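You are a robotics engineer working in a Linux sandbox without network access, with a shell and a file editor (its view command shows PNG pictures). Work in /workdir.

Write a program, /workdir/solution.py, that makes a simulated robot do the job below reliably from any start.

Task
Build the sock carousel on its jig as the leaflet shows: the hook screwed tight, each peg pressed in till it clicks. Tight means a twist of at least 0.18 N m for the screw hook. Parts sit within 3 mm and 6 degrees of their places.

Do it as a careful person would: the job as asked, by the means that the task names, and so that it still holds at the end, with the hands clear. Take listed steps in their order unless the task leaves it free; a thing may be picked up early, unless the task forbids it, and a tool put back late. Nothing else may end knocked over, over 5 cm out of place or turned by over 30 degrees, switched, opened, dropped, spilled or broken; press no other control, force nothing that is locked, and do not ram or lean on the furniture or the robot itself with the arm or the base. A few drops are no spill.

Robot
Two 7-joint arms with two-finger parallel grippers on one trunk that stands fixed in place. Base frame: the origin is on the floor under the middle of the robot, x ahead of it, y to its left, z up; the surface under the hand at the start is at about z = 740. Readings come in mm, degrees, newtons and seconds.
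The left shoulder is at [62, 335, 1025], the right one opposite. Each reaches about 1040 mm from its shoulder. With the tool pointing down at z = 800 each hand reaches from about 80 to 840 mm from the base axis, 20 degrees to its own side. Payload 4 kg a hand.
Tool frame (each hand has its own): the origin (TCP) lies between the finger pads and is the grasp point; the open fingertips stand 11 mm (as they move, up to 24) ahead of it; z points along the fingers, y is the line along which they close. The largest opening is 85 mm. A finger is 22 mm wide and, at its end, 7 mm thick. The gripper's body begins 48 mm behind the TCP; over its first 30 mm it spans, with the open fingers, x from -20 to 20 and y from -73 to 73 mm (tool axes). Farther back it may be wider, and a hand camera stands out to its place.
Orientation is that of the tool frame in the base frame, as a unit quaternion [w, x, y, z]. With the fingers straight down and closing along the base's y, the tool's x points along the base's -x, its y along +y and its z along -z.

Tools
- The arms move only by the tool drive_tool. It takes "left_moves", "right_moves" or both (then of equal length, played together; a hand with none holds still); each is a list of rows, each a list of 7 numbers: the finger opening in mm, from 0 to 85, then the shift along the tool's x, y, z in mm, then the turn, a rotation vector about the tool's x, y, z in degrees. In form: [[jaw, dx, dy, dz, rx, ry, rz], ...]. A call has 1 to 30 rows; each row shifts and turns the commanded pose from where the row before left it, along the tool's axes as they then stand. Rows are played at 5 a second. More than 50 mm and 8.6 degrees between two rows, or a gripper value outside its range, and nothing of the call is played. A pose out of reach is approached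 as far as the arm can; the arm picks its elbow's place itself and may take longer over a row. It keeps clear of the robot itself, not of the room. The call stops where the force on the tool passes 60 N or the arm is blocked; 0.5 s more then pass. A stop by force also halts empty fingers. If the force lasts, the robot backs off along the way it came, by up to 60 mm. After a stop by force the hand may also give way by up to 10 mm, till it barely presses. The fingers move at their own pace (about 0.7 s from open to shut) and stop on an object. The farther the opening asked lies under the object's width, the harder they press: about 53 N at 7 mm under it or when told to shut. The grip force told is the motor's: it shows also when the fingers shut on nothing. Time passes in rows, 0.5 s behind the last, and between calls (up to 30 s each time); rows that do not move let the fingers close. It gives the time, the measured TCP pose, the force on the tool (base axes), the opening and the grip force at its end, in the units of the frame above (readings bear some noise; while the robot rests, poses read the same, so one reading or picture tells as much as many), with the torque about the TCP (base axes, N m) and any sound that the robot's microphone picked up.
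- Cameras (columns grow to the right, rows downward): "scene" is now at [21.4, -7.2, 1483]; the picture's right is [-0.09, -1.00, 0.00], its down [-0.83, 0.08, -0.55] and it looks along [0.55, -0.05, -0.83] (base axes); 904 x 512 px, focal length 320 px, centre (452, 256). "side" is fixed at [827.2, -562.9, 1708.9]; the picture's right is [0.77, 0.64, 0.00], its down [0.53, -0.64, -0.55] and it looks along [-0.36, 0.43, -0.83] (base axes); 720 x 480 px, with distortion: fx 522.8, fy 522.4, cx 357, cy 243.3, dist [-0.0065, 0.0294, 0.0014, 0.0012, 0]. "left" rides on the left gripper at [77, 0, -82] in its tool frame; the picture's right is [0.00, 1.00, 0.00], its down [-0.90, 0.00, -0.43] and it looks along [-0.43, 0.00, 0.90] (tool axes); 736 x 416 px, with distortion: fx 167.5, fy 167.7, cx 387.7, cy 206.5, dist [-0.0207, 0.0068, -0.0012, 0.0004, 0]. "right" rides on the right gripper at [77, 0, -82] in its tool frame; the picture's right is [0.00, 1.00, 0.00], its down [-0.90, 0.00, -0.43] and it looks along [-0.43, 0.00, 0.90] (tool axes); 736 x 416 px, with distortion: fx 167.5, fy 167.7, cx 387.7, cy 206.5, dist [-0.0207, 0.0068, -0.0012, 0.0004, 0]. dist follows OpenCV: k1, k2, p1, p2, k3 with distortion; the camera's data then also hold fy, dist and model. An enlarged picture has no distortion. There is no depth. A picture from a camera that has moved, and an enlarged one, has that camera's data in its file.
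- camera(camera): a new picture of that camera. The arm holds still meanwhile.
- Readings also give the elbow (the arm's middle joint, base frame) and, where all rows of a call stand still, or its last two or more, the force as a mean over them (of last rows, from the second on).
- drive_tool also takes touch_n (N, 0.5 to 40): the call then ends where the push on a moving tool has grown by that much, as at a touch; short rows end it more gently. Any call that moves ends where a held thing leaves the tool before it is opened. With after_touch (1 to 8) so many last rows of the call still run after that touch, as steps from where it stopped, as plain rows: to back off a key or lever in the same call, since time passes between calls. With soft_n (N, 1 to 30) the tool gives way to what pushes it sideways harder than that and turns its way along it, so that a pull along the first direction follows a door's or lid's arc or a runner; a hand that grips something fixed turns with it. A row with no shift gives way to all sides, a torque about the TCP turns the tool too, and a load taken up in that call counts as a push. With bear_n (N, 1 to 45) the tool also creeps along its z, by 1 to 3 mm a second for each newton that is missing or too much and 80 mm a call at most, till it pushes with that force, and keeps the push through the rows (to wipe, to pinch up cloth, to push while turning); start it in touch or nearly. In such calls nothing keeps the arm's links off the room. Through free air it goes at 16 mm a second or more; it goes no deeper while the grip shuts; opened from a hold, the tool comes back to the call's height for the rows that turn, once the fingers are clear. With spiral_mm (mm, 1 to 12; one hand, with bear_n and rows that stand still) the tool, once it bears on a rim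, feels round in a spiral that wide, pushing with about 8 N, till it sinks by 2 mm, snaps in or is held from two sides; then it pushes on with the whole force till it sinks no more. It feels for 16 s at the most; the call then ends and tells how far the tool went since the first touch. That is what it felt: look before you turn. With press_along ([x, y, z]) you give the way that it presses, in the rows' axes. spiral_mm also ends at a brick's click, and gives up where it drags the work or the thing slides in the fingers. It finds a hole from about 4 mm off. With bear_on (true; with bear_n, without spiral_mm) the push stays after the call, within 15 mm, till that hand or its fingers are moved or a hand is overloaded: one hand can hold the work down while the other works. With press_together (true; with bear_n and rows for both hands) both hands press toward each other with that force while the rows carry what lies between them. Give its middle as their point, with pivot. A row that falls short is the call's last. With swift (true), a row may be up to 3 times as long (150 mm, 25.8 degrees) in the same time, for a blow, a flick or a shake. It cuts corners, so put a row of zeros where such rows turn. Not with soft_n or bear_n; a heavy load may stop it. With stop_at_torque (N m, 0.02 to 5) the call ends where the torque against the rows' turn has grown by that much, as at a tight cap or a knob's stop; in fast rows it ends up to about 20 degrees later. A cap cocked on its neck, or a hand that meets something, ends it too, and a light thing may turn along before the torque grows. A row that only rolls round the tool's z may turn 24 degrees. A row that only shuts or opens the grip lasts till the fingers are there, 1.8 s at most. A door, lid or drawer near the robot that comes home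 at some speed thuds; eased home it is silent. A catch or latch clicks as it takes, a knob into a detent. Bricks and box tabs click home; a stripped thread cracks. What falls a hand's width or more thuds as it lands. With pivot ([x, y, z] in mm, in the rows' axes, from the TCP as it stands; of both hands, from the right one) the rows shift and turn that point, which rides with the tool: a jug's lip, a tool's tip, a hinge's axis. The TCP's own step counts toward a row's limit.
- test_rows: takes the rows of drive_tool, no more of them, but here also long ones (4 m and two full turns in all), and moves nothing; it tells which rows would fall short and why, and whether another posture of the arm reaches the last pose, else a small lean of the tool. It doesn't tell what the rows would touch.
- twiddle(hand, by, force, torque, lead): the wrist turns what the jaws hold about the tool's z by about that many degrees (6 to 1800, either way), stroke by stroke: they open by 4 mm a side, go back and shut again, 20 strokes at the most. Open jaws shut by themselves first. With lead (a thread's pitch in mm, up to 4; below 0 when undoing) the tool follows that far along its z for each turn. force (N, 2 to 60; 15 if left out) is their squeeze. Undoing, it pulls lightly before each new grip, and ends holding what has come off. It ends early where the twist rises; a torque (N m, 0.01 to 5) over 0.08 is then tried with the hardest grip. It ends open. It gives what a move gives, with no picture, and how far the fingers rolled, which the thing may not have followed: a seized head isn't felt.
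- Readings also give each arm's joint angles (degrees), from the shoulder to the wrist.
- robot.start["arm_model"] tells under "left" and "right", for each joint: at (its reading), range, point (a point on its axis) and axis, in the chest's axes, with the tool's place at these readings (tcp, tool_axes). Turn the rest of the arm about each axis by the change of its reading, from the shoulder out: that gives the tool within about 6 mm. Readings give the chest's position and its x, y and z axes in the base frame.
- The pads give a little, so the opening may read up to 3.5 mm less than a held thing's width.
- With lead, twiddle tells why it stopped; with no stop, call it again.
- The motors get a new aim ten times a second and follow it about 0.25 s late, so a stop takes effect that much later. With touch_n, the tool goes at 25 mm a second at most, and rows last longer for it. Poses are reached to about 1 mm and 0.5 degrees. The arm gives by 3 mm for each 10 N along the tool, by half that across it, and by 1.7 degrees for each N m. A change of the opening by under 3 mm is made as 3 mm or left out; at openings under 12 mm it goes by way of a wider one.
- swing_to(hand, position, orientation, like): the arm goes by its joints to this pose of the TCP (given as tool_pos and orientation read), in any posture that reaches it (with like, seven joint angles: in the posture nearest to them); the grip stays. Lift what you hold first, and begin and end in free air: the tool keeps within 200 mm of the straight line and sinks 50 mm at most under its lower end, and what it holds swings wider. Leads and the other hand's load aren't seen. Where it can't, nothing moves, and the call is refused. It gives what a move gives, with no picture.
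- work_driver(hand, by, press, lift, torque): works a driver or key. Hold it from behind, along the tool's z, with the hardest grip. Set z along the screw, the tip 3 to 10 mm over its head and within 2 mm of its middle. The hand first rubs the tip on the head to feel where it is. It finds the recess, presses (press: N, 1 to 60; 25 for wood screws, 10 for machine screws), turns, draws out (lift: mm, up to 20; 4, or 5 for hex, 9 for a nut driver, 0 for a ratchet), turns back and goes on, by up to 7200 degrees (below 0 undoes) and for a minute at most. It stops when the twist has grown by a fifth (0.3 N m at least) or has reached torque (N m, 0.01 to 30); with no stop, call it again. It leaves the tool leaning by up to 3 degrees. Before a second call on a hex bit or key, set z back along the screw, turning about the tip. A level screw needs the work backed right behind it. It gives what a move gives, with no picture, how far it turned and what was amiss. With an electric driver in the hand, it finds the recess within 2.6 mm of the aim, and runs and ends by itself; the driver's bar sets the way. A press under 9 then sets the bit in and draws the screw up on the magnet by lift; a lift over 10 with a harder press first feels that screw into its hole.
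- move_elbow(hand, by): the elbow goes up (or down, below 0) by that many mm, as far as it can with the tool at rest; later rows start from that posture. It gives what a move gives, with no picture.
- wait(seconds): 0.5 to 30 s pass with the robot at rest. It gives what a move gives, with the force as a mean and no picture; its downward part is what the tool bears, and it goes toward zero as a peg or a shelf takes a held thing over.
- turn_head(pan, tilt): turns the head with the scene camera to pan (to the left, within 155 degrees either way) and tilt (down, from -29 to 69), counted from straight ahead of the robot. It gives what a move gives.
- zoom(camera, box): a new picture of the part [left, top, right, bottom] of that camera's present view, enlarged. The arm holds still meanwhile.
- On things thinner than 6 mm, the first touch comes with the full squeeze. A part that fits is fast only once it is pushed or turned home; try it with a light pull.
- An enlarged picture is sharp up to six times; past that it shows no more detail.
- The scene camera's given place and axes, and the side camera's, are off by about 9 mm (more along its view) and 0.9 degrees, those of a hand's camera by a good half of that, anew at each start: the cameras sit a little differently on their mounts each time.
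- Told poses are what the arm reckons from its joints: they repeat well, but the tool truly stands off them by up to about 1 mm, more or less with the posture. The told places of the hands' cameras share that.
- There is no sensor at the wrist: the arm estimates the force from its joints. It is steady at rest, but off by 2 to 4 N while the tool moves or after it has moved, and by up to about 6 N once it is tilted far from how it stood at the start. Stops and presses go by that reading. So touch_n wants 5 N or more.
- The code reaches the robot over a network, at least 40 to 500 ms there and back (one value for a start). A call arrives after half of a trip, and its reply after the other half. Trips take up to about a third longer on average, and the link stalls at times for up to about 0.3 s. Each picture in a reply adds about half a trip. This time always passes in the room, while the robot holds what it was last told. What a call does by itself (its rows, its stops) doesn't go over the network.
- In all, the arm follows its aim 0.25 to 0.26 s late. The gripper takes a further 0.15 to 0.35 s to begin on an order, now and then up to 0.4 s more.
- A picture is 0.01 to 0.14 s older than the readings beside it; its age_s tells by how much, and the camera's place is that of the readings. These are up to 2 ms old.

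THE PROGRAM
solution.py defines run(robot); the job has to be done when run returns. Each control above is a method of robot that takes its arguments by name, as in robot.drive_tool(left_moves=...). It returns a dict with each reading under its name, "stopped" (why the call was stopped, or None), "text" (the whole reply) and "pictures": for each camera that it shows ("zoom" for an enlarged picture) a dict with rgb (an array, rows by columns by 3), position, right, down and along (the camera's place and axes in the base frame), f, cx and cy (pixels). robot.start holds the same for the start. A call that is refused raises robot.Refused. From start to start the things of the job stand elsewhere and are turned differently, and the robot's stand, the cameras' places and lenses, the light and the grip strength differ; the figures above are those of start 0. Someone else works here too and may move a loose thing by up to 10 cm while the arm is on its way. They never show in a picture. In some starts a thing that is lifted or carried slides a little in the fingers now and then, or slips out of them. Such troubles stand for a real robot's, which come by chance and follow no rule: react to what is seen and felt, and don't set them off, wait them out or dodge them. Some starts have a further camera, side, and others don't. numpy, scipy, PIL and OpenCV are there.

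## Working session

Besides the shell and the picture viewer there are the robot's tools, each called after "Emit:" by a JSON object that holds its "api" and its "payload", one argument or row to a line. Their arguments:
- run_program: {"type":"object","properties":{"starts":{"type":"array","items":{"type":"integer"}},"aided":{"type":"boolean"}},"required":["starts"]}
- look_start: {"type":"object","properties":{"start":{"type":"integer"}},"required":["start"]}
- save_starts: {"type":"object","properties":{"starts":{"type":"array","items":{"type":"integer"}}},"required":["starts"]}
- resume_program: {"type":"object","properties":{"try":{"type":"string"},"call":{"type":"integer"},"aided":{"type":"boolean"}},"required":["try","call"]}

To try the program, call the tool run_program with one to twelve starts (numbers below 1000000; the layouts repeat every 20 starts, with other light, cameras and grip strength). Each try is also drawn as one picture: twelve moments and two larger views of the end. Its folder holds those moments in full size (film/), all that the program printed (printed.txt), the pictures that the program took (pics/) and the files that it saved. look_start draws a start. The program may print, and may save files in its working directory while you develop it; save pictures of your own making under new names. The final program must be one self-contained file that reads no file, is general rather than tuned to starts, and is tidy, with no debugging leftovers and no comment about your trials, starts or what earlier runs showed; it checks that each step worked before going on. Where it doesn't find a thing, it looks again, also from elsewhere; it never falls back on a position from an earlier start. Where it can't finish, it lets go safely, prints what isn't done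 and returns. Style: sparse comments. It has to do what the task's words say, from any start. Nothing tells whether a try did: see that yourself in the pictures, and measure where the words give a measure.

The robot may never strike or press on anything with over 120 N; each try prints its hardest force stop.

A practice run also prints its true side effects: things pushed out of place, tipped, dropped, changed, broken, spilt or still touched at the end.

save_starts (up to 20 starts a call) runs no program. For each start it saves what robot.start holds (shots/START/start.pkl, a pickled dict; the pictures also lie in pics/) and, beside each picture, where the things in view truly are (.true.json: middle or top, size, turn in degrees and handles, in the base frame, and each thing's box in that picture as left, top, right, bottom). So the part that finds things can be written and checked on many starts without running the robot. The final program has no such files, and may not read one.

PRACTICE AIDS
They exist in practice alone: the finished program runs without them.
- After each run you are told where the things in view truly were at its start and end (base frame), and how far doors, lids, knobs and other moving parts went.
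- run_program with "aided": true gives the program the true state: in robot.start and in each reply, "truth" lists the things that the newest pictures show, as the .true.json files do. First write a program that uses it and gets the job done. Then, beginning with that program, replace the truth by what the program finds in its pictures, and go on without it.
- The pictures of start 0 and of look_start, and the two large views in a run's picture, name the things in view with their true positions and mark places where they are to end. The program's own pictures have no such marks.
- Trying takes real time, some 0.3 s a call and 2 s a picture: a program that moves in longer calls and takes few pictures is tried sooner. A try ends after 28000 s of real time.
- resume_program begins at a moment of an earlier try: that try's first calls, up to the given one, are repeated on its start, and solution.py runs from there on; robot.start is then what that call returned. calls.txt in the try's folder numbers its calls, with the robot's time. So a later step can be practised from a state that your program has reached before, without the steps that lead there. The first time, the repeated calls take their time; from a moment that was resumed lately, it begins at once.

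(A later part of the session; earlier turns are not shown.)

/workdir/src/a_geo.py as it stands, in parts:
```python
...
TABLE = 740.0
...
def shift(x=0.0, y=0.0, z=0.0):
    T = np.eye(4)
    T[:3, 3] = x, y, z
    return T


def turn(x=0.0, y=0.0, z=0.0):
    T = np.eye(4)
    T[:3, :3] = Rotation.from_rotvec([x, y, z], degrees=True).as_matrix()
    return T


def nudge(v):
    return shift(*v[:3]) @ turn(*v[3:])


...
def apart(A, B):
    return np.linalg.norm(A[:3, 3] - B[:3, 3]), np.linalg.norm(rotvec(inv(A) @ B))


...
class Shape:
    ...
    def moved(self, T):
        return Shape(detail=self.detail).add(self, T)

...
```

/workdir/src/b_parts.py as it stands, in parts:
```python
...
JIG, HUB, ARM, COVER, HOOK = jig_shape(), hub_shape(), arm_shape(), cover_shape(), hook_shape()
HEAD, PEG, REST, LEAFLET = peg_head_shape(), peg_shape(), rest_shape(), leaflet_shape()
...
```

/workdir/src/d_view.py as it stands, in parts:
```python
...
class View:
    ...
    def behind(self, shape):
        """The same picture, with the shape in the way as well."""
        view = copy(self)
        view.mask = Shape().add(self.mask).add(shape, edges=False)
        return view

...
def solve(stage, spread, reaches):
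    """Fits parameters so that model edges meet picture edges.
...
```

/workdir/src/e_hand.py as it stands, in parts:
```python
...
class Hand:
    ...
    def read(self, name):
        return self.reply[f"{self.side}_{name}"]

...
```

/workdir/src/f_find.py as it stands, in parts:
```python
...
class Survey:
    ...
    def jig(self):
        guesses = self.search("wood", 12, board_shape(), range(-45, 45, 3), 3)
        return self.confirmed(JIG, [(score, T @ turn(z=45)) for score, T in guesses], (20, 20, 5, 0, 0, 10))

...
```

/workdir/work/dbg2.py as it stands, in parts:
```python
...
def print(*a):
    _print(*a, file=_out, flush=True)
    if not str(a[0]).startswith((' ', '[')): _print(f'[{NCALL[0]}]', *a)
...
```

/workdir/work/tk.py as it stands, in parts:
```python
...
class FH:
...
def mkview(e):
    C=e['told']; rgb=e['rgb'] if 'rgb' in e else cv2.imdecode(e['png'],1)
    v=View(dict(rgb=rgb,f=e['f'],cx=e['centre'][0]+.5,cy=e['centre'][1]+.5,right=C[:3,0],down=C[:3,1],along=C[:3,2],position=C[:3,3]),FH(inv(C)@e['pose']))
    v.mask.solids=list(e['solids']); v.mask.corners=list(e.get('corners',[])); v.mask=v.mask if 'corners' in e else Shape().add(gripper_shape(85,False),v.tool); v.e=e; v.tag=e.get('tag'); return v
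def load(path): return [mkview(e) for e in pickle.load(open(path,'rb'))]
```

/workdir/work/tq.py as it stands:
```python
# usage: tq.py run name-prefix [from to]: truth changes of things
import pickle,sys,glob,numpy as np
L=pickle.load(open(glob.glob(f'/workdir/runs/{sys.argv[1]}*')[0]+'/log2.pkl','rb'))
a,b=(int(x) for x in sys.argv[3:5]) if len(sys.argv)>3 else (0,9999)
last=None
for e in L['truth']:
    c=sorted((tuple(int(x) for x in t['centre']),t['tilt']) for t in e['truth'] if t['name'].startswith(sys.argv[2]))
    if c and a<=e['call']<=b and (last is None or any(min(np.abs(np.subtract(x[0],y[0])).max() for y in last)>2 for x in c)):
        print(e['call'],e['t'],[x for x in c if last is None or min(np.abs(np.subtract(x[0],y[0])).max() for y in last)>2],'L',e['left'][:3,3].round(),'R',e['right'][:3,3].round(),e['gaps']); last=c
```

```bash
cd /workdir; python work/tq.py 034_start16 "screw hook" 280 295 | cut -c1-200; python work/tq.py 034_start16 "carousel hub" 270 295| cut -c1-200; python - <<'E'
import pickle,numpy as np
np.set_printoptions(precision=2,suppress=True,linewidth=200)
L=pickle.load(open('runs/034_start16/log2.pkl','rb'))
print([ (i,v['call'],v['side']) for i,v in enumerate(L['views'][:22])])
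print([(t['call'],t['t']) for t in L['truth'] if 280<t['call']<300])
E
cat > work/t33.py <<'E'
exec(open('/workdir/work/tk.py').read())
from multiprocessing import Pool
runs=sorted(glob.glob('runs/034*')+glob.glob('runs/033*'))
def cal(views,hand,jig,mount,reaches,spread):
    def stage(v):
        hand.mount,hand.jig=mount@nudge(v[:6]),jig@nudge(v[6:]); return [(w,JIG,hand.jig) for w in views]
    return solve(stage,spread,reaches)[1]
SP=(5,5,7,.6,.6,.6,12,12,3,.2,.2,3)
def old(views,h,jig,m): return cal(views,h,jig,m,(12,10,8,6,4,3,2,1.5,1,.7,.7),SP)
def wide(views,h,jig,m): return cal(views,h,jig,m,(24,20,16,14,12,10,8,6,4,3,2,1.5,1,.7,.7),SP)
def multi(views,h,jig,m):
    best=(-1,)
    for x,y,z in [(0,0,0),(0,0,11),(0,0,-11),*product((5,-5),(5,-5),(8,-8))]:
        s=old(views,h,jig,m@shift(x,y,z))
        if s>best[0]: best=(s,h.mount,h.jig)
        if s>.5: break
    s,h.mount,h.jig=best; return s
def one(run):
    L=pickle.load(open(run+'/log2.pkl','rb')); st=L['states'][sorted(L['states'])[-1]]; out=[]
    import re
    calls=[(int(m[1]),m[2]) for m in re.finditer(r'\[(\d+)\] t\S+ calibrate (\w+)',open(run+'/trace.txt').read())][-2:]
    rng=np.random.default_rng(len(run)+calls[0][0])
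    for c,side in calls:
        H=st['hands'][side=='right']; es=[e for e in L['views'] if e['call']>c and e['side']==side and e['call']<c+30][:7]
        h=FH(); views=[mkview(e) for e in es]
        for v in views: v.hand=h
        views=[v.behind(REST.moved(st['rest'])) for v in views]
        for k in range(3):
            d=rng.normal(0,1,9)*(4.5,4.5,9,.45,.45,.45,6,6,.5); m=H['mount']@nudge(d[:6]); J=shift(*d[6:8])@H['jig']@turn(z=d[8]); J[2,3]=TABLE
            row=[]
            for f in map(globals().get,sys.argv[1:]):
                s=f(views,h,J,m); row+=[s,apart(h.mount,H['mount'])[0]]
            out.append(row)
    return out
with Pool(2) as p: A=np.array(sum(p.map(one,runs[::2],1),[]))
for i,n in enumerate(sys.argv[1:]):
    s,e=A[:,2*i],A[:,2*i+1]; print(n,len(s),'ok',np.mean(e<2).round(2),'share ok',np.percentile(s[e<2],[0,5,50]),'share bad',np.sort(s[e>=2])[::-1][:6],e[e>=2][np.argsort(-s[e>=2])][:6])
E
OMP_NUM_THREADS=1 timeout 570 python work/t33.py old wide multi
```

```text
280 460.5 [((513, 50, 885), 0)] L [512.  50. 907.] R [ 430. -480. 1020.] (6.9, 49.5)
270 444.4 [((513, 50, 833), 0)] L [512.  47. 907.] R [ 430. -480. 1020.] (62.4, 49.5)
[(0, 10, 'left'), (1, 13, 'left'), (2, 18, 'right'), (3, 21, 'right'), (4, 24, 'right'), (5, 27, 'right'), (6, 30, 'right'), (7, 33, 'right'), (8, 36, 'right'), (9, 39, 'right'), (10, 42, 'right'), (11, 47, 'left'), (12, 50, 'left'), (13, 53, 'left'), (14, 56, 'left'), (15, 59, 'left'), (16, 62, 'left'), (17, 65, 'left'), (18, 68, 'left'), (19, 71, 'left'), (20, 74, 'left'), (21, 77, 'left')]
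[(281, 461.4), (282, 462.4), (283, 463.2), (284, 464.2), (285, 465.1), (286, 466.1), (287, 466.9), (288, 467.9), (289, 468.9), (290, 470.3), (291, 472.1), (292, 473.1), (293, 476.5), (294, 477.6), (296, 480.5), (297, 481.9), (298, 483.4)]
old 72 ok 0.93 share ok [0.47 0.54 0.67] share bad [0.35 0.13 0.13 0.11 0.09] [ 2.84 13.21 11.4   7.92 12.12]
wide 72 ok 1.0 share ok [0.47 0.54 0.67] share bad [] []
multi 72 ok 1.0 share ok [0.47 0.54 0.67] share bad [] []
```

```bash
cd /workdir; for r in 16 49; do grep -A48 "stopped while it turned" runs/034_start$r/trace.txt | grep -v -E "^    v[0-9]+ review" | cut -c1-130 | sed 's/ elbow.*//' ; echo; done; grep -c "twist 4 " runs/03[34]*/trace.txt | tr '\n' ' '
```

```text
Trying again: the hand was stopped while it turned the hook.
[298] t483.4 survey 
[312] t499.1 review 
    DDDDDD.........
  traces#0 teal [[513.0, 49.0, 864.0]]
  study#1 hook v73.. spot [513.  49. 864.] score 0.76 mid [512.71  49.92 884.84] tilt 0 true ([512.0, 50.0, 885.0], 0) 17s
    [('hook', 513, 50, 845, 0)] yyrryryr missing []
[356] t545.5 grasp 
    v80 sight [ 0.49 -0.01  0.67] rv[0.   0.   0.24] 0.77 x 0.86
    v80 sight [-3.49 -4.01  0.7 ] rv[0.   0.   0.23] 0.77 x 0.86
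    v80 sight [-3.3   2.76  0.21] rv[  0.     0.   -15.13] 0.35 x 0.55
    v80 sight [ 1.66 -3.36  0.05] rv[0.   0.   5.95] 0.33 x 0.51
    v80 sight [2.31 2.29 0.2 ] rv[  0.     0.   -13.32] 0.31 x 0.49
    v81 sight [0.08 0.15 0.46] rv[ 0.    0.   -0.03] 0.71 x 0.82
    v81 sight [-3.91 -3.86  0.47] rv[ 0.    0.   -0.01] 0.70 x 0.82
    v81 sight [-4.22  4.28 -0.22] rv[ 0.    0.   -0.43] 0.78 x 0.82
    v81 sight [ 4.07 -3.85  0.43] rv[ 0.    0.   -0.04] 0.71 x 0.82
    v81 sight [-0.31 -2.97  0.12] rv[0.   0.   1.66] 0.32 x 0.42
    pick left hook [513.4  49.8 910.7] gap 6.3 lean 1 posture [571.  64.  29.]
[363] t573.8 screw left hook#6 
      [364] t574.8 left [513.6  49.8 910.6] F[3.0, 1.3, 1.4] gap 6 heard None  torque
      twist 124 [513.6  49.8 910.6] F[3.  1.3 1.4] Tz -0.15 j7 2.7 gap 6.3
      twist 4 [513.6  49.6 910.7] F[ 2.7 -2.1  1.1] Tz 0.05 j7 -59.1 gap 6.3
      twist 40 [514.   50.1 910.5] F[-1.1  2.3 15.8] Tz 0.13 j7 -32.4 gap 6.3
      twist 4 [514.   50.1 910.5] F[-0.1  1.  15.7] Tz 0.09 j7 -29.0 gap 6.3
      twist 4 [513.9  50.  910.5] F[ 0.   1.5 14.9] Tz 0.07 j7 -25.5 gap 6.3
      twist 4 [514.1  49.8 910.5] F[-3.1  1.1 15.2] Tz -0.01 j7 -22.3 gap 6.3
      twist 4 [514.   49.9 910.5] F[ 0.3 -0.1 14.9] Tz 0.01 j7 -18.9 gap 6.3
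      twist 4 [514.1  49.9 910.5] F[-0.6  0.1 15.6] Tz 0.11 j7 -15.3 gap 6.3
      twist 4 [514.1  49.8 910.4] F[ 0.1 -0.1 13.8] Tz 0.23 j7 -12.0 gap 6.3
      twist 4 [514.1  49.7 910.4] F[ 0.1 -0.9 15.8] Tz 0.27 j7 -8.5 gap 6.3
      twist 4 [514.   49.6 910.4] F[ 1.5 -0.4 15.1] Tz 0.24 j7 -5.3 gap 6.3
      twist 4 [514.2  49.4 910.3] F[-0.1 -0.2 16.9] Tz 0.34 j7 -2.1 gap 6.3
      twist 4 [514.1  49.5 910.4] F[ 0.5 -0.9 15.6] Tz 0.59 j7 1.5 gap 6.3
      twist 4 [514.1  49.4 910.4] F[-0.4 -1.2 15.2] Tz 0.49 j7 5.5 gap 6.3
      twist 4 [514.   49.3 910.4] F[-0.9  1.4 15.2] Tz 0.51 j7 8.6 gap 6.3
      twist 4 [514.1  49.2 910.4] F[-1.4  0.1 15.3] Tz 0.69 j7 12.1 gap 6.9
      twist 4 [514.   49.3 910.3] F[-0.1 -0.6 14. ] Tz 0.65 j7 15.5 gap 6.9
      twist 4 [514.   49.2 910.3] F[-2.2 -1.3 15.6] Tz 0.49 j7 18.8 gap 6.9
      twist 4 [513.9  49.3 910.3] F[-1.9 -1.8 14.7] Tz 0.58 j7 21.9 gap 6.9
      twist 4 [513.9  49.2 910.3] F[-2.4 -0.6 16.1] Tz 0.79 j7 25.2 gap 6.9
    v82 inspect [-0.26 -0.42  1.02] rv[-0.1  -1.12  1.09] 0.88 x 0.89
[406] t616.0 grasp 
    v83 sight [-0.48  1.05 -0.25] rv[0.   0.   0.23] 0.91 x 0.71
    v83 sight [-4.48 -2.94 -0.27] rv[0.   0.   0.23] 0.91 x 0.71
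    v83 sight [-4.48  5.03 -0.22] rv[0.   0.   0.24] 0.91 x 0.71
    v83 sight [ 3.52 -2.94 -0.28] rv[0.   0.   0.23] 0.91 x 0.71
    v83 sight [ 3.52  5.03 -0.23] rv[0.   0.   0.23] 0.91 x 0.71
    v84 sight [ 0.    0.36 -0.88] rv[ 0.    0.   -0.02] 0.99 x 0.77

Trying again: the hand was stopped while it turned the hook.
[336] t540.3 survey 
[350] t557.4 review 
    DDDDDD.........
  traces#0 teal [[463.0, 49.0, 866.0]]
  study#1 hook v73.. spot [463.  49. 866.] score 0.81 mid [462.44  50.83 885.2 ] tilt 0 true ([463.0, 49.0, 885.0], 0) 13s
    [('hook', 462, 51, 845, 0)] yyrryryr missing []
[394] t609.2 grasp 
    v80 sight [-0.1   0.79  0.25] rv[ 0.    0.   -0.46] 0.69 x 0.69
    v80 sight [-4.09 -3.18  0.29] rv[ 0.    0.   -0.42] 0.69 x 0.67
    v80 sight [ 1.87 -0.76  0.14] rv[0. 0. 1.] 0.40 x 0.53
    v80 sight [ 3.96 -3.23  0.27] rv[ 0.    0.   -0.06] 0.70 x 0.69
    v80 sight [3.89 4.77 0.21] rv[ 0.    0.   -0.45] 0.69 x 0.68
    v81 sight [0.45 0.72 0.67] rv[0.   0.   0.32] 0.66 x 0.90
    v81 sight [-3.55 -3.27  0.69] rv[0.   0.   0.33] 0.66 x 0.91
    v81 sight [ 2.17 -2.88  0.04] rv[0.   0.   2.34] 0.40 x 0.41
    v81 sight [-1.45  1.09 -0.06] rv[ 0.    0.   -0.86] 0.35 x 0.35
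    v81 sight [4.44 4.71 0.65] rv[0.   0.   0.33] 0.66 x 0.90
    pick left hook [462.2  50.1 912.3] gap 6.4 lean 0 posture [531.  60. 110.]
[401] t632.3 screw left hook#6 
      [402] t634.2 left [462.1  50.3 912.2] F[-0.4, 0.2, 0.6] gap 6 heard None  torque
      twist 205 [462.1  50.3 912.2] F[-0.4  0.2  0.6] Tz -0.11 j7 -51.9 gap 6.4
      twist 180 [461.9  50.  912.3] F[ 0.5 -0.9  2. ] Tz 0.19 j7 68.0 gap 62.3
      twist 4 [462.6  50.4 912.5] F[ 0.7 -2.6  3.8] Tz 0.15 j7 25.6 gap 6.4
      twist 40 [462.4  50.4 912.3] F[-3.2  0.4 18.2] Tz 0.32 j7 48.0 gap 6.4
      twist 4 [462.3  50.4 912.3] F[-3.9  0.  18.7] Tz 0.26 j7 51.5 gap 6.4
      twist 4 [462.3  50.4 912.3] F[-3.6 -1.8 16.8] Tz 0.36 j7 55.0 gap 6.4
      twist 4 [462.2  50.3 912.3] F[-3.5  0.3 18.5] Tz 0.59 j7 58.0 gap 6.4
      twist 4 [462.3  50.3 912.3] F[-4.  -0.4 18.4] Tz 0.61 j7 61.5 gap 6.4
      twist 4 [462.4  50.1 912.2] F[-3.1  0.2 18.4] Tz 0.7 j7 64.9 gap 6.4
      twist 4 [462.5  49.9 912.3] F[-3.3 -0.2 18.8] Tz 0.75 j7 68.4 gap 6.9
      twist 4 [462.5  49.9 912.2] F[-5.1  0.3 17.5] Tz 0.73 j7 71.7 gap 6.9
      twist 4 [462.4  50.1 912.2] F[-2.  -2.5 17.7] Tz 0.83 j7 75.1 gap 6.9
    v82 inspect [0.38 0.26 0.42] rv[ 0.07 -0.1   1.68] 0.80 x 0.80
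[429] t667.7 grasp 
    v83 sight [0.71 2.55 1.09] rv[0.   0.   0.39] 0.91 x 0.56
    v83 sight [-3.29 -1.44  1.07] rv[0.   0.   0.39] 0.91 x 0.58
    v83 sight [-3.29  6.53  1.12] rv[0.   0.   0.39] 0.91 x 0.57
    v83 sight [ 4.7  -1.43  1.06] rv[0.   0.   0.39] 0.91 x 0.58
    v83 sight [4.71 6.54 1.11] rv[0.  0.  0.4] 0.91 x 0.56
    v84 sight [ 0.1   0.27 -0.18] rv[ 0.    0.   -0.03] 1.00 x 0.82
    v84 sight [-3.91 -3.71 -0.21] rv[ 0.    0.   -0.03] 1.00 x 0.81
    v84 sight [-3.89  4.23 -0.15] rv[ 0.    0.   -0.02] 1.00 x 0.81
    v84 sight [ 4.09 -3.7  -0.22] rv[ 0.    0.   -0.03] 1.00 x 0.80
    v84 sight [ 4.1   4.25 -0.16] rv[ 0.    0.   -0.02] 1.00 x 0.81
    pick left red peg [ 361.9 -195.9  839.2] gap 14.0 lean 0 posture [623.  64. -15.]
    v85 check_held [ 0.24 -0.36 -0.46] rv[0.14 0.11 0.97] 0.94 x 0.67
[438] t680.0 insert left red peg#7 
    v86 check_held [-0.86 -0.55  1.15] rv[-0.4  -0.39  1.74] 0.95 x 0.55

runs/033_start0/trace.txt:29 runs/033_start11/trace.txt:31 runs/033_start14/trace.txt:12 runs/033_start16/trace.txt:34 runs/033_start17/trace.txt:19 runs/033_start18/trace.txt:32 runs/033_start19/trace.txt:71 runs/033_start21/trace.txt:18 runs/033_start22/trace.txt:15 runs/033_start23/trace.txt:18 runs/033_start32/trace.txt:51 runs/033_start5/trace.txt:13 runs/034_start16/trace.txt:25 runs/034_start19/trace.txt:29 runs/034_start21/trace.txt:19 runs/034_start23/trace.txt:35 runs/034_start32/trace.txt:33 runs/034_start40/trace.txt:12 runs/034_start42/trace.txt:0 runs/034_start44/trace.txt:54 runs/034_start46/trace.txt:9 runs/034_start47/trace.txt:0 runs/034_start48/trace.txt:0 runs/034_start49/trace.txt:30 
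```

```bash
cd /workdir; awk '/SABOTAGE arm/{f=1} f{print} /can.t take the arm/{n++} n&&/pick/{exit}' runs/034_start32/trace.txt | grep -v -E "^    v[0-9]+ review|t[0-9.]+ (review|survey)" | cut -c1-200 | awk '/check_held/{c++; if(c>2)next} !/check_held/{c=0} {print}' | head -150
```

```text
SABOTAGE arm row 4/6 from [443.6 408.3 827.5]
      TRUTH [95] left carousel arm in hand [ 8.86 -0.7  21.49] -> [ 28.85 -88.97 113.57] at [425.0, 286.0, 761.0] tilt 87 gap 44.7
Trying again: the arm has slipped in or out of the left hand.
    D..............
  traces#0 teal [[431.0, 295.0, 763.0]]
  study#1 arm v38.. spot [431. 295. 763.] score 0.72 mid [424.93 285.4  760.47] tilt 86 true ([426.0, 286.0, 760.0], 86) 9s
    [('arm', 313, 302, 740, 0), ('hook', 534, -92, 754, 96), ('cover', 314, -354, 740, 0), ('arm', 437, 517, 740, 0), ('arm', 288, 461, 740, 0), ('arm', 420, 288, 760, 86)] yyrryryr missing []
[161] t219.5 grasp 
    v45 sight [0.46 0.23 0.61] rv[0.   0.   0.09] 0.96 x 1.00
    v45 sight [-3.54 -3.76  0.61] rv[0.   0.   0.09] 0.96 x 1.00
    v45 sight [-3.54  4.23  0.6 ] rv[0.   0.   0.09] 0.96 x 1.00
    v45 sight [ 4.46 -3.77  0.61] rv[0.   0.   0.09] 0.96 x 1.00
    v45 sight [4.46 4.23 0.6 ] rv[0.   0.   0.09] 0.96 x 1.00
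    v46 sight [-0.24  0.38  0.51] rv[ 0.    0.   -0.15] 1.00 x 1.00
    v46 sight [-4.24 -3.62  0.51] rv[ 0.    0.   -0.15] 1.00 x 1.00
    v46 sight [-4.24  4.38  0.51] rv[ 0.    0.   -0.15] 1.00 x 1.00
    v46 sight [ 3.76 -3.62  0.52] rv[ 0.    0.   -0.15] 1.00 x 1.00
    v46 sight [3.75 4.38 0.51] rv[ 0.    0.   -0.15] 1.00 x 1.00
Trying again: the arm isn't where it was.
    D..............
  traces#2 teal [[431.0, 296.0, 763.0]]
  study#3 arm v58.. spot [431. 296. 763.] score 0.64 mid [425.05 285.48 760.86] tilt 86 true ([426.0, 286.0, 760.0], 86) 13s
    [('arm', 313, 302, 740, 0), ('hook', 534, -92, 754, 96), ('cover', 314, -354, 740, 0), ('arm', 288, 461, 740, 0), ('arm', 437, 517, 740, 0), ('arm', 420, 289, 760, 86)] yyrryryr missing []
[231] t330.6 grasp 
    v65 sight [0.17 0.25 0.17] rv[ 0.  0. -0.] 0.98 x 1.00
    v65 sight [-3.83 -3.75  0.17] rv[ 0.  0. -0.] 0.98 x 1.00
    v65 sight [-3.83  4.24  0.17] rv[ 0.  0. -0.] 0.98 x 1.00
    v65 sight [ 4.17 -3.75  0.17] rv[ 0.  0. -0.] 0.98 x 1.00
    v65 sight [4.17 4.24 0.17] rv[ 0.  0. -0.] 0.98 x 1.00
    v66 sight [0.21 0.   0.12] rv[ 0.    0.   -0.05] 0.96 x 1.00
    v66 sight [-3.79 -4.    0.12] rv[ 0.    0.   -0.05] 0.96 x 1.00
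    v66 sight [-3.79  4.    0.12] rv[ 0.    0.   -0.05] 0.96 x 1.00
    v66 sight [ 4.21 -4.    0.13] rv[ 0.    0.   -0.05] 0.96 x 1.00
    v66 sight [4.21 4.   0.12] rv[ 0.    0.   -0.05] 0.96 x 1.00
Trying again: the arm isn't where it was.
    D..............
  traces#4 teal [[431.0, 296.0, 763.0]]
  study#5 arm v78.. spot [431. 296. 763.] score 0.71 mid [425.09 285.36 760.74] tilt 94 true ([426.0, 286.0, 760.0], 86) 12s
    [('arm', 331, 351, 740, 0), ('hook', 534, -92, 754, 96), ('arm', 437, 516, 740, 0), ('cover', 314, -354, 740, 0), ('arm', 288, 461, 740, 0), ('arm', 430, 282, 761, 94)] yyrryryr missing []
[301] t439.3 grasp 
    v85 sight [ 0.2  -0.   -0.01] rv[0.   0.   0.12] 0.94 x 0.99
    v85 sight [-3.8  -4.   -0.01] rv[0.   0.   0.12] 0.94 x 0.99
    v85 sight [-3.8   4.   -0.01] rv[0.   0.   0.12] 0.94 x 0.99
    v85 sight [ 4.2  -4.   -0.01] rv[0.   0.   0.12] 0.94 x 0.99
    v85 sight [ 4.2   3.99 -0.01] rv[0.   0.   0.12] 0.94 x 0.99
    v86 sight [-0.03 -0.18  0.31] rv[ 0.    0.   -0.09] 0.96 x 0.99
    v86 sight [-4.03 -4.18  0.35] rv[ 0.    0.   -0.08] 0.96 x 0.98
    v86 sight [-4.03  3.82  0.35] rv[ 0.    0.   -0.08] 0.96 x 0.98
    v86 sight [ 3.96 -4.18  0.36] rv[ 0.    0.   -0.08] 0.96 x 0.98
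    v86 sight [3.96 3.82 0.32] rv[ 0.    0.   -0.09] 0.96 x 0.98
    pick left arm [423.3 286.2 781.8] gap 11.9 lean 4 posture [ 350.   19. -116.]
    v87 check_held [-0.51 -0.15 -1.09] rv[ 0.74 -0.91  0.14] 0.95 x 0.94
[311] t471.1 pass_on left arm#1
    v88 check_held [-0.64  0.2   2.25] rv[ 0.17  1.8  -0.16] 0.97 x 0.83
    v89 pass_on [-0.02 -1.14  0.11] rv[-2.01 -2.58 -0.86] 0.69 x 0.70
    v90 check_held [0.19 0.16 0.51] rv[-0.05  0.21 -0.25] 0.55 x 0.67
    v90 check_held [0.19 0.16 0.51] rv[-0.05  0.21 -0.25] 0.55 x 0.67
[325] t496.9 insert right arm#1 
    v91 check_held [ 0.64 -0.1  -0.84] rv[ 0.09 -0.7   0.28] 0.60 x 0.72
    v91 check_held [ 0.64 -0.1  -0.84] rv[ 0.09 -0.7   0.28] 0.60 x 0.72
      [336] t518.2 right [449.7 186.4 858.6] F[1.2, 0.0, 3.6] gap 20 heard None  touch
      TRUTH [337] right carousel arm in hand [25.5  -0.82 33.95] -> [26.47 -1.83 32.17] at [473.0, 212.0, 854.0] tilt 178 gap 20.0
    v93 check_held [ 0.59  0.02 -0.29] rv[-0.01 -0.62 -0.12] 0.59 x 0.69
    v93 check_held [ 0.59  0.02 -0.29] rv[-0.01 -0.62 -0.12] 0.59 x 0.69
      [346] t535.9 right [449.6 185.6 858.9] F[1.0, 1.5, 0.2] gap 20 heard None  touch
    v95 check_held [ 0.42  0.02 -0.13] rv[ 0.03 -0.41 -0.04] 0.59 x 0.70
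    v95 check_held [ 0.42  0.02 -0.13] rv[ 0.03 -0.41 -0.04] 0.59 x 0.70
      [352] t543.5 right [449.2 185.4 859.2] F[-0.9, 0.3, 2.6] gap 20 heard None  touch
    v97 check_held [ 0.25  0.01 -0.57] rv[ 0.   -0.29  0.  ] 0.58 x 0.71
    v97 check_held [ 0.25  0.01 -0.57] rv[ 0.   -0.29  0.  ] 0.58 x 0.71
      [360] t556.2 right [449.5 184.8 859.1] F[1.1, -0.2, 2.4] gap 20 heard None  touch
    v99 check_held [0.27 0.08 0.27] rv[ 0.01 -0.21 -0.06] 0.60 x 0.69
    v99 check_held [0.27 0.08 0.27] rv[ 0.01 -0.21 -0.06] 0.60 x 0.69
      [368] t568.5 right [449.8 185.7 858.9] F[-0.1, 0.7, 2.4] gap 20 heard None  touch
    v101 check_held [ 0.54  0.02 -0.15] rv[ 0.03 -0.55 -0.04] 0.56 x 0.69
    v101 check_held [ 0.54  0.02 -0.15] rv[ 0.03 -0.55 -0.04] 0.56 x 0.69
      [374] t575.4 right [448.7 183.8 861.4] F[-0.3, 0.5, 1.5] gap 20 heard None  touch
Trying again: the arm doesn't go in.
      TRUTH [381] right carousel arm in hand [26.47 -1.83 32.17] -> [25.51 -0.54 35.96] at [451.0, -492.0, 985.0] tilt 157 gap 20.0
    D..............
    [('arm', 331, 351, 740, 0), ('hook', 534, -92, 754, 96), ('cover', 315, -354, 740, 0), ('arm', 288, 461, 740, 0), ('arm', 437, 516, 740, 0)] yyrryryr missing []
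[418] t629.1 insert right arm#1 
    v114 check_held [ 0.35 -0.06  1.57] rv[-0.02 -2.96  0.21] 0.57 x 0.67
    v114 check_held [ 0.35 -0.06  1.57] rv[-0.02 -2.96  0.21] 0.57 x 0.67
      [429] t659.5 right [448.2 184.8 859.2] F[-0.8, 0.7, 2.9] gap 20 heard None  touch
    v116 check_held [ 0.36 -0.01 -0.66] rv[-0.04 -0.37  0.  ] 0.59 x 0.67
    v116 check_held [ 0.36 -0.01 -0.66] rv[-0.04 -0.37  0.  ] 0.59 x 0.67
      [439] t677.0 right [448.1 183.8 859.1] F[0.5, 1.1, 2.1] gap 20 heard None  touch
    v118 check_held [ 0.22 -0.01 -0.48] rv[-0.1  -0.29 -0.03] 0.59 x 0.67
    v118 check_held [ 0.22 -0.01 -0.48] rv[-0.1  -0.29 -0.03] 0.59 x 0.67
      [446] t686.7 right [448.2 185.  859.3] F[-0.8, 0.9, 3.3] gap 20 heard None  touch
    v120 check_held [ 0.11 -0.05  0.03] rv[ 0.08 -0.09  0.09] 0.57 x 0.68
    v120 check_held [ 0.11 -0.05  0.03] rv[ 0.08 -0.09  0.09] 0.57 x 0.68
      [456] t703.7 right [448.8 183.7 859.4] F[-0.5, 1.2, 1.2] gap 20 heard None  touch
    v122 check_held [ 0.06 -0.01 -0.1 ] rv[-0.05 -0.11 -0.03] 0.57 x 0.67
    v122 check_held [ 0.06 -0.01 -0.1 ] rv[-0.05 -0.11 -0.03] 0.57 x 0.67
      [463] t713.4 right [448.5 184.8 859.3] F[0.9, -0.4, 1.2] gap 20 heard None  touch
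    v124 check_held [-0.02  0.   -0.06] rv[-0.02 -0.02 -0.02] 0.61 x 0.68
    v124 check_held [-0.02  0.   -0.06] rv[-0.02 -0.02 -0.02] 0.61 x 0.68
      [473] t730.3 right [448.1 183.3 859.3] F[1.5, 0.5, 2.3] gap 20 heard None  touch
Trying again: the arm doesn't go in.
    D..............
    [('arm', 331, 351, 740, 0), ('hook', 534, -92, 754, 96), ('cover', 315, -354, 740, 0), ('arm', 437, 517, 740, 0), ('arm', 288, 461, 740, 0)] yyrryryr missing []
[516] t784.3 set_down right
      [521] t806.5 right [ 520.8 -274.7  768.2] F[-1.2, -0.2, 2.0] gap 20 heard None  touch
[523] t809.5 grasp 
    v137 sight [ 0.27 -0.18  0.  ] rv[ 0.    0.   -0.03] 0.85 x 0.94
    v137 sight [-0.07  0.15  0.  ] rv[0.   0.   0.01] 0.62 x 0.68
    v137 sight [ 0.28 -0.19  0.  ] rv[ 0.    0.   -0.03] 0.83 x 0.92
    v137 sight [-0.07  0.16  0.  ] rv[0. 0. 0.] 0.70 x 0.63
    v138 sight [0.3  0.19 0.  ] rv[ 0.    0.   -0.05] 0.72 x 0.88
    v138 sight [ 1.17 -0.33  0.  ] rv[0.   0.   0.22] 0.61 x 0.58
    pick left arm [429.1 516.3 767.7] gap 20.0 lean 0 posture [412.  28. -26.]
    v139 check_held [ 0.94 -0.07 -1.35] rv[ 0.06 -0.03  0.  ] 0.89 x 0.90
[534] t823.0 insert left arm#1 
    v140 check_held [-0.23 -0.02  0.46] rv[ 0.05 -0.11 -0.07] 0.95 x 0.89
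      [543] t838.6 left [467.8 204.7 849.6] F[-0.3, 0.2, 2.6] gap 20 heard None  touch
    miss [0.53 0.15 1.35] F [-0.3  0.2  2.6] posture [446.  43.  63.]
    v142 inspect [0.06 0.27 0.92] rv[ 2.06 -0.01  0.01] 0.91 x 0.98
[546] t841.2 grasp 
    v143 sight [2.03 1.98 0.  ] rv[0.   0.   0.12] 0.62 x 0.72
    v143 sight [-1.79 -1.97  0.  ] rv[0.   0.   0.14] 0.80 x 0.93
    v143 sight [2.03 1.97 0.  ] rv[0.   0.   0.13] 0.72 x 0.68
    v143 sight [-1.79 -1.97  0.  ] rv[0.   0.   0.14] 0.93 x 0.93
    v144 sight [-0.06  0.08  0.  ] rv[ 0.    0.   -0.01] 0.78 x 0.94
    v144 sight [ 0.14 -0.07  0.  ] rv[ 0.    0.   -0.03] 0.62 x 0.71
    v144 sight [-0.06  0.08  0.  ] rv[ 0.    0.   -0.01] 0.89 x 0.94
    v144 sight [ 0.14 -0.07  0.  ] rv[ 0.    0.   -0.03] 0.72 x 0.67
    v145 sight [-0.12  0.03  0.  ] rv[-0.   -0.   -0.07] 0.90 x 0.92
    v145 sight [ 0.14 -0.06  0.  ] rv[-0.   -0.   -0.05] 0.72 x 0.70
    pick right arm [ 553.1 -252.4  767.2] gap 20.0 lean 0 posture [500.  39.  21.]
    v146 check_held [-0.48 -0.11  0.02] rv[ 0.04 -0.84  0.03] 0.94 x 0.91
[560] t870.2 pass_on right arm#2
      TRUTH [562] right carousel arm in hand [-0.08 -0.6  21.3 ] -> [-2.13  0.41 21.98] at [395.0, -148.0, 941.0] tilt 90 gap 20.0
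    v147 check_held [0.05 0.14 0.12] rv[-0.09  0.06 -0.02] 0.84 x 0.90
    v148 pass_on [1.15 1.86 0.47] rv[-0.87 -0.03 -0.06] 0.87 x 0.93
Trying again: the left hand can't take the arm.
      TRUTH [595] right carousel arm in hand [-2.13  0.41 21.98] -> [-0.2  -0.17 23.6 ] at [429.0, -480.0, 996.0] tilt 180 gap 20.0
    DD.............
    [('arm', 331, 351, 740, 0), ('hook', 534, -92, 754, 96), ('cover', 314, -354, 740, 0), ('arm', 288, 461, 740, 0)] yyrryryr missing []
[616] t953.8 pass_on right arm#2
      TRUTH [620] right carousel arm in hand [-0.2  -0.17 23.6 ] -> [-1.53 -2.28 25.51] at [392.0, 155.0, 938.0] tilt 90 gap 20.0
    v160 check_held [-0.16  0.17  2.2 ] rv[-0.11 -0.16 -0.13] 0.92 x 0.84
    v161 pass_on [-0.82  3.13  0.91] rv[-0.42 -0.63  0.21] 0.74 x 0.89
    v162 check_held [ 0.33 -0.21  3.11] rv[ 0.17 -0.53  0.26] 0.88 x 0.89
[632] t997.5 insert left arm#2 
    v163 check_held [ 0.28  0.22 -0.98] rv[-0.1   0.34 -0.17] 0.90 x 0.93
    v164 locate [ 0.31 -0.42  0.  ] rv[-0.   -0.    0.66] 0.92 x 0.79
      [639] t1008.1 left [357.1 205.7 852.1] F[-1.7, 0.2, 0.9] gap 20 heard None  touch
    miss [-0.33  0.11  0.37] F [-1.7  0.2  0.9] posture [350.  35. -21.]
```

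```bash
cd /workdir; ls; ls src work; wc -l src/*; cat work/mk.sh; cat work/dbg2.py
```

```text
bak
pics
runs
shots
solution.py
src
start0
work
src:
a_geo.py
b_parts.py
c_kinds.py
d_view.py
e_hand.py
f_find.py
g_plan.py
h_job.py
y_run.py

work:
a.png
b.png
c1.py
c2.py
cal0.pkl
col.py
dbg.py
dbg2.py
dev.py
e1.py
e10.py
e11.py
e12.py
e2.py
e3.py
e4.py
e5.py
e5a.py
e6.py
e7.py
e8.py
e9.py
ed.py
f1.py
f2.py
f3.py
f4.py
f5.py
f6.py
g1.py
ik.py
layouts.pkl
m0.png
m1.png
mk.sh
mkset.py
mo.py
mont.py
o.png
o1.txt
o2.txt
p1.py
p2.py
probe.py
s1.py
set.pkl
sm.py
st.py
sv.py
t1.py
t2.py
t20.py
t21.py
t22.py
t23.py
t24.py
t25.py
t26.py
t27.py
t28.py
t29.py
t3.py
t30.py
t31.pkl
t31.py
t32.py
t33.py
t4.py
t5.py
t6.py
t7.py
tk.py
tq.py
tr.py
undef.py
worlds.pkl
  233 src/a_geo.py
  185 src/b_parts.py
  137 src/c_kinds.py
  231 src/d_view.py
  191 src/e_hand.py
  201 src/f_find.py
  187 src/g_plan.py
  740 src/h_job.py
    8 src/y_run.py
 2113 total
#!/bin/bash
cd /workdir; cat src/[a-y]_*.py "$@" > solution.py; python -c "compile(open('solution.py').read(),'s','exec')"; wc -l solution.py


# ======== development only
import pickle, time, traceback, os
np.set_printoptions(precision=2, suppress=True, linewidth=200)
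VIEWS, FITS, STUDIES, TRUTH, JOB, LAST, REL, STATES = [], [], [], [], [], {}, {}, {}
def ps(T): return f"{T[:3,3]} rv{rotvec(T)}"
def dump(): pickle.dump(dict(views=VIEWS, fits=FITS, truth=TRUTH, states=STATES, studies=STUDIES), open('log2.pkl', 'wb'))
NCALL = [0]; SABOTAGE = True
_out = open('trace.txt', 'w'); _print = print
def print(*a):
    _print(*a, file=_out, flush=True)
    if not str(a[0]).startswith((' ', '[')): _print(f'[{NCALL[0]}]', *a)
NAMES = {'hub': 'carousel hub', 'arm': 'carousel arm', 'cover': 'hub cover', 'hook': 'screw hook', 'red peg': 'red', 'yellow peg': 'yellow'}
def _kn(k): return next(n for n in KINDS if KINDS[n] is k)
def _sh(s): return (s.solids, s.corners)
def _wrap():
    global fit, stray_pose, traces, sits
    z0, d0, f0, s0, tr0, si0 = Hand.zoom, Hand.drive, fit, stray_pose, traces, sits
    def zoom(self, middle, share):
        v = z0(self, middle, share); v.n = len(VIEWS)
        VIEWS.append(dict(png=cv2.imencode('.jpg', v.rgb, [1, 97])[1], f=v.f, centre=v.centre, told=v.told, pose=v.pose, solids=v.mask.solids, corners=v.mask.corners, side=self.side, gap=self.gap, call=NCALL[0], truth=LAST.get('truth')))
        return v
    def drive(self, rows, **o):
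        r = d0(self, rows, **o)
        st = str(r['stopped'])
        if r['stopped'] or r.get('heard') or 'out of reach' in r['text']:
            st = 'touch' if 'changed by as much' in st else 'torque' if 'torque grew' in st else st[:150]
            print(f"      [{NCALL[0]}] t{r['t']} {self.side} {self.pose[:3,3]} F{self.read('force')} gap {self.gap} heard {r.get('heard')} {'OUT OF REACH' if 'out of reach' in r['text'] else ''} {st}")
        return r
    def fit2(views, shape, T, spread=FLAT, reaches=FINE):
        T2, s = f0(views, shape, T, spread, reaches)
        who = [f.name for f in traceback.extract_stack()[-7:-1]]
        v = views[0]
        if not {'lying', 'refine', 'stray_pose'} & set(who):
            p, _ = v.visible(shape, T2)
            who = [w for w in who if w not in ('match', 'best_lie', 'sits', 'sits2', '<listcomp>', '<genexpr>')][-1]
            FITS.append(dict(view=v.n, who=who, T0=T, T=T2, share=s, px=v.project(apply(T2, p)).astype(np.float32)))
            e = sum(w.explained(shape, T2) for w in views)
            print(f"    v{v.n} {who} {ps(inv(T) @ T2)} {s:.2f} x {e[0] / (e[1] + 1e-6):.2f}")
        return T2, s
    def stray(views, kind, spot, alike):
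        t = time.time(); r = s0(views, kind, spot, alike)
        STUDIES.append(dict(what='stray', views=[(v.n, _sh(v.mask)) for v in views], kind=_kn(kind), spot=spot, alike=_sh(alike), r=r))
        tru = [(x['centre'], x['tilt']) for v in views for x in VIEWS[v.n]['truth'] or [] if x['name'].startswith(NAMES[kind.name])]
        tru = min(tru, key=lambda x: np.linalg.norm(spot - x[0]), default=None)
        print(f"  study#{len(STUDIES) - 1} {kind.name} v{views[0].n}.. spot {spot.round()} score {r[0]:.2f}", r[1] is not None and f"mid {apply(r[1], (kind.shape.cloud.min(0) + kind.shape.cloud.max(0)) / 2)} tilt {tilt(r[1]):.0f}", 'true', tru, f'{time.time() - t:.0f}s')
        return r
    def traces2(views, colour, alike):
        r = tr0(views, colour, alike)
        STUDIES.append(dict(what='traces', views=[(v.n, _sh(v.mask)) for v in views], colour=colour, alike=_sh(alike), r=r))
        print(f"  traces#{len(STUDIES) - 1} {colour}", [x.round().tolist() for x in r])
        return r
    Hand.zoom, Hand.drive, fit, stray_pose, traces = zoom, drive, fit2, stray, traces2
    def traced(cls, name, after=None):
        f = getattr(cls, name)
        def g(self, *a, **k):
            tag = ' '.join(x.side if isinstance(x, Hand) else x.kind.name + (f'#{self.seats.index(x)}' if isinstance(x, Seat) else '') if hasattr(x, 'kind') else '' for x in a)
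            print(f"[{NCALL[0]}] t{LAST.get('t')} {name} {tag}")
            r = f(self, *a, **k)
            if after: after(self, r, *a)
            return r
        setattr(cls, name, g)
    traced(Bench, 'survey', lambda j, r: print('   ', [(p.kind.name, *p.pose[:3, 3].round().astype(int).tolist(), round(tilt(p.pose))) for p in j.loose if p.lie or tilt(p.pose) > 5 or p.kind.shape is not PEG], ''.join(p.kind.name[0] for p in j.loose if p.kind.shape is PEG), 'missing', [k.name for k in j.missing()]))
    traced(Bench, 'review', lambda j, r: print('   ', ''.join('.fD'[s.filled + s.done] for s in j.seats)))
    traced(Bench, 'calibrate', lambda j, r, h: print('   mount', ps(h.mount), 'jig', ps(inv(j.jig) @ h.jig)))
    traced(Carrier, 'grasp', lambda j, h, *a: print('    pick', h.side, h.part.kind.name, h.pose[:3, 3], 'gap', h.read('finger_gap'), 'lean', round(tilt(h.pose @ FLIP)), 'posture', np.round(h.posture(h.pose))))
    traced(Builder, 'insert', lambda j, r, h, *a: print('    miss', (h.pose - r @ h.hold.pose @ h.bias)[:3, 3], 'F', h.force, 'posture', np.round(h.posture(h.pose))))
    for n in ('pass_on', 'set_down', 'extract'): traced(Carrier, n)
    traced(Builder, 'screw'); traced(Builder, 'press')
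    sw = Hand.swing
    def swing(self, T, j):
        a = self.read('joint angles'); sw(self, T, j); print('  swing', self.side, a, '->', self.read('joint angles'), self.reply['stopped'])
    Hand.swing = swing
    t0 = Builder.twist
    def twist(self, hand, angle, *a, **k):
        r = t0(self, hand, angle, *a, **k)
        if angle > 0: print(f"      twist {angle:.0f} {hand.pose[:3,3]} F{hand.force} Tz {hand.read('torque')[2]} j7 {hand.read('joint angles')[6]} gap {hand.read('finger_gap')} elbow {hand.read('elbow')}")
        return r
    Builder.twist = twist
_wrap()
def tpose(r, side):
    w, x, y, z = r[side + '_orientation']; T = shift(*r[side + '_tool_pos']); T[:3, :3] = Rotation.from_quat([x, y, z, w]).as_matrix(); return T
def watch(r, name):
    TRUTH.append(dict(call=NCALL[0], t=r.get('t'), left=tpose(r, 'left'), right=tpose(r, 'right'), gaps=(r['left_finger_gap'], r['right_finger_gap']), truth=r['truth']))
    for h in JOB[0].hands:
        if not h.part: REL.pop(h.side, None); continue
        T = tpose(r, h.side)
        c = [t for t in r['truth'] if t['name'].startswith(NAMES[h.part.kind.name])]
        if not c: continue
        e = apply(T @ inv(h.hold.pose), (h.part.kind.shape.cloud.min(0) + h.part.kind.shape.cloud.max(0)) / 2)
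        t = min(c, key=lambda t: np.linalg.norm(e - t['centre'])); q = apply(inv(T), t['centre'])
        if h.side in REL and np.linalg.norm(q - REL[h.side]) > 2.2: print(f"      TRUTH [{NCALL[0]}] {h.side} {t['name']} in hand {REL[h.side]} -> {q} at {t['centre']} tilt {t['tilt']} gap {r[h.side + '_finger_gap']}"); REL[h.side] = q
        REL.setdefault(h.side, q)
def _pp(p): return p and (_kn(p.kind), p.pose, p.kind.lies.index(p.lie) if p.lie else None, p.stray)
def state(j):
    return pickle.loads(pickle.dumps(dict(jig=j.jig, rest=j.rest, leaflet=j.leaflet, seats=[(s.filled, s.done, s.place) for s in j.seats], loose=[_pp(p) for p in j.loose], doubted=j.doubted,
        hands=[dict(mount=h.mount, bias=h.bias, jig=h.jig, jaw=h.jaw, part=_pp(h.part), hold=h.part and (h.hold.pose, h.hold.width), lens={k: h.lens[k] for k in ('f', 'cx', 'cy')}) for h in j.hands])))
for _n in ('advance', 'withdraw'):
    def _w(f):
        def g(self, *a): STATES[NCALL[0]] = state(self); return f(self, *a)
        return g
    setattr(Builder, _n, _w(getattr(Builder, _n)))
_init = Bench.__init__
def _i(self, robot): _init(self, robot); JOB.append(self)
Bench.__init__ = _i
KNOWN = [1692.5, 1672.7, 1613.5, 1613.6, 1659.7, 1679.1, 1718.5, 1693.1, 1664.7, 1680.0, 1660.8, 1686.6, 1713.0, 1671.3, 1698.2, 1660.8, 1642.6, 1395.3, 1478.7, 1563.4]
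SAB = dict(on=False, left=0, part=None, rows=None)
def sabotage(k):
    """test drops: the fingers are opened on the way"""
    h = JOB[0].holder()
    if not SAB['on'] or not h or f'{h.side}_moves' not in k: return
    rng = SAB['rng']
    if SAB['part'] is not h.part:
        SAB['part'], SAB['rows'] = h.part, None
        SAB['near'] = None
        if SAB['left'] and rng.random() < SAB_P[h.part.kind.name]:
            if rng.random() < SAB_NEAR: SAB['near'] = rng.uniform(120, 230)
            else: SAB['rows'] = int(rng.integers(*SAB_ROWS)) + 3 * (h.part.kind.shape is PEG)
    rows = k[f'{h.side}_moves'] = [list(r) for r in k[f'{h.side}_moves']]
    if SAB['near'] and 'touch_n' not in k and h.pose[2, 3] > 0:
        T = h.aim
        for i, r in enumerate(rows):
            T = T @ nudge(r[1:])
            if np.linalg.norm((T - JOB[0].jig)[:2, 3]) < SAB['near'] and np.linalg.norm((T - h.aim)[:2, 3]) > 20: SAB['rows'], SAB['near'] = i, None; break
    if SAB['rows'] is None: return
    if 'touch_n' in k: SAB['rows'] = None; return
    if SAB['rows'] < len(rows):
        for r in rows[SAB['rows']:]: r[0] = min(85, h.hold.width + 25)
        print(f'SABOTAGE {h.part.kind.name} row {SAB["rows"]}/{len(rows)} from {h.pose[:3, 3]}'); SAB['rows'] = None; SAB['left'] -= 1
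        h.jaw = rows[-1][0]; SAB['fell'] = h
    else: SAB['rows'] -= len(rows)
_ch = Hand.check_hold
def _check(self):
    if SAB.get('fell') is self:
        SAB['fell'] = None; self.grip(0)
    _ch(self)
Hand.check_hold = _check
SAB_P = {'hub': .15, 'arm': .05, 'cover': .25, 'hook': .25, 'red peg': .3, 'yellow peg': .4}; SAB_ROWS = (0, 6); SAB_NEAR = .8
class Spy:
    def __init__(self, robot): self._r = robot; self.start = robot.start; self.Refused = robot.Refused
    def __getattr__(self, name):
        f = getattr(self._r, name)
        def g(**k):
            NCALL[0] += 1
            if name == 'drive_tool' and JOB: sabotage(k)
            r = f(**k)
            LAST.update({x: r[x] for x in ('t', 'truth') if x in r})
            if 'truth' in r and 'left_tool_pos' in r and JOB: watch(r, name)
            if name == 'test_rows' and 'would fall short' in r['text']: print('      TEST', r['text'][:260].replace('\n', ' '))
            return r
        return g
_run = run
def run(robot):
    t = time.time()
    sig = round(float(np.sum(robot.start['pictures']['left']['position'])), 1)
    if SABOTAGE and sig not in KNOWN: SAB.update(on=True, left=3, rng=np.random.default_rng(int(sig * 10)))
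    try: _run(Spy(robot))
    finally: dump(); print(f'real {time.time() - t:.0f}s robot {LAST.get("t")} calls {NCALL[0]} views {len(VIEWS)}')
```

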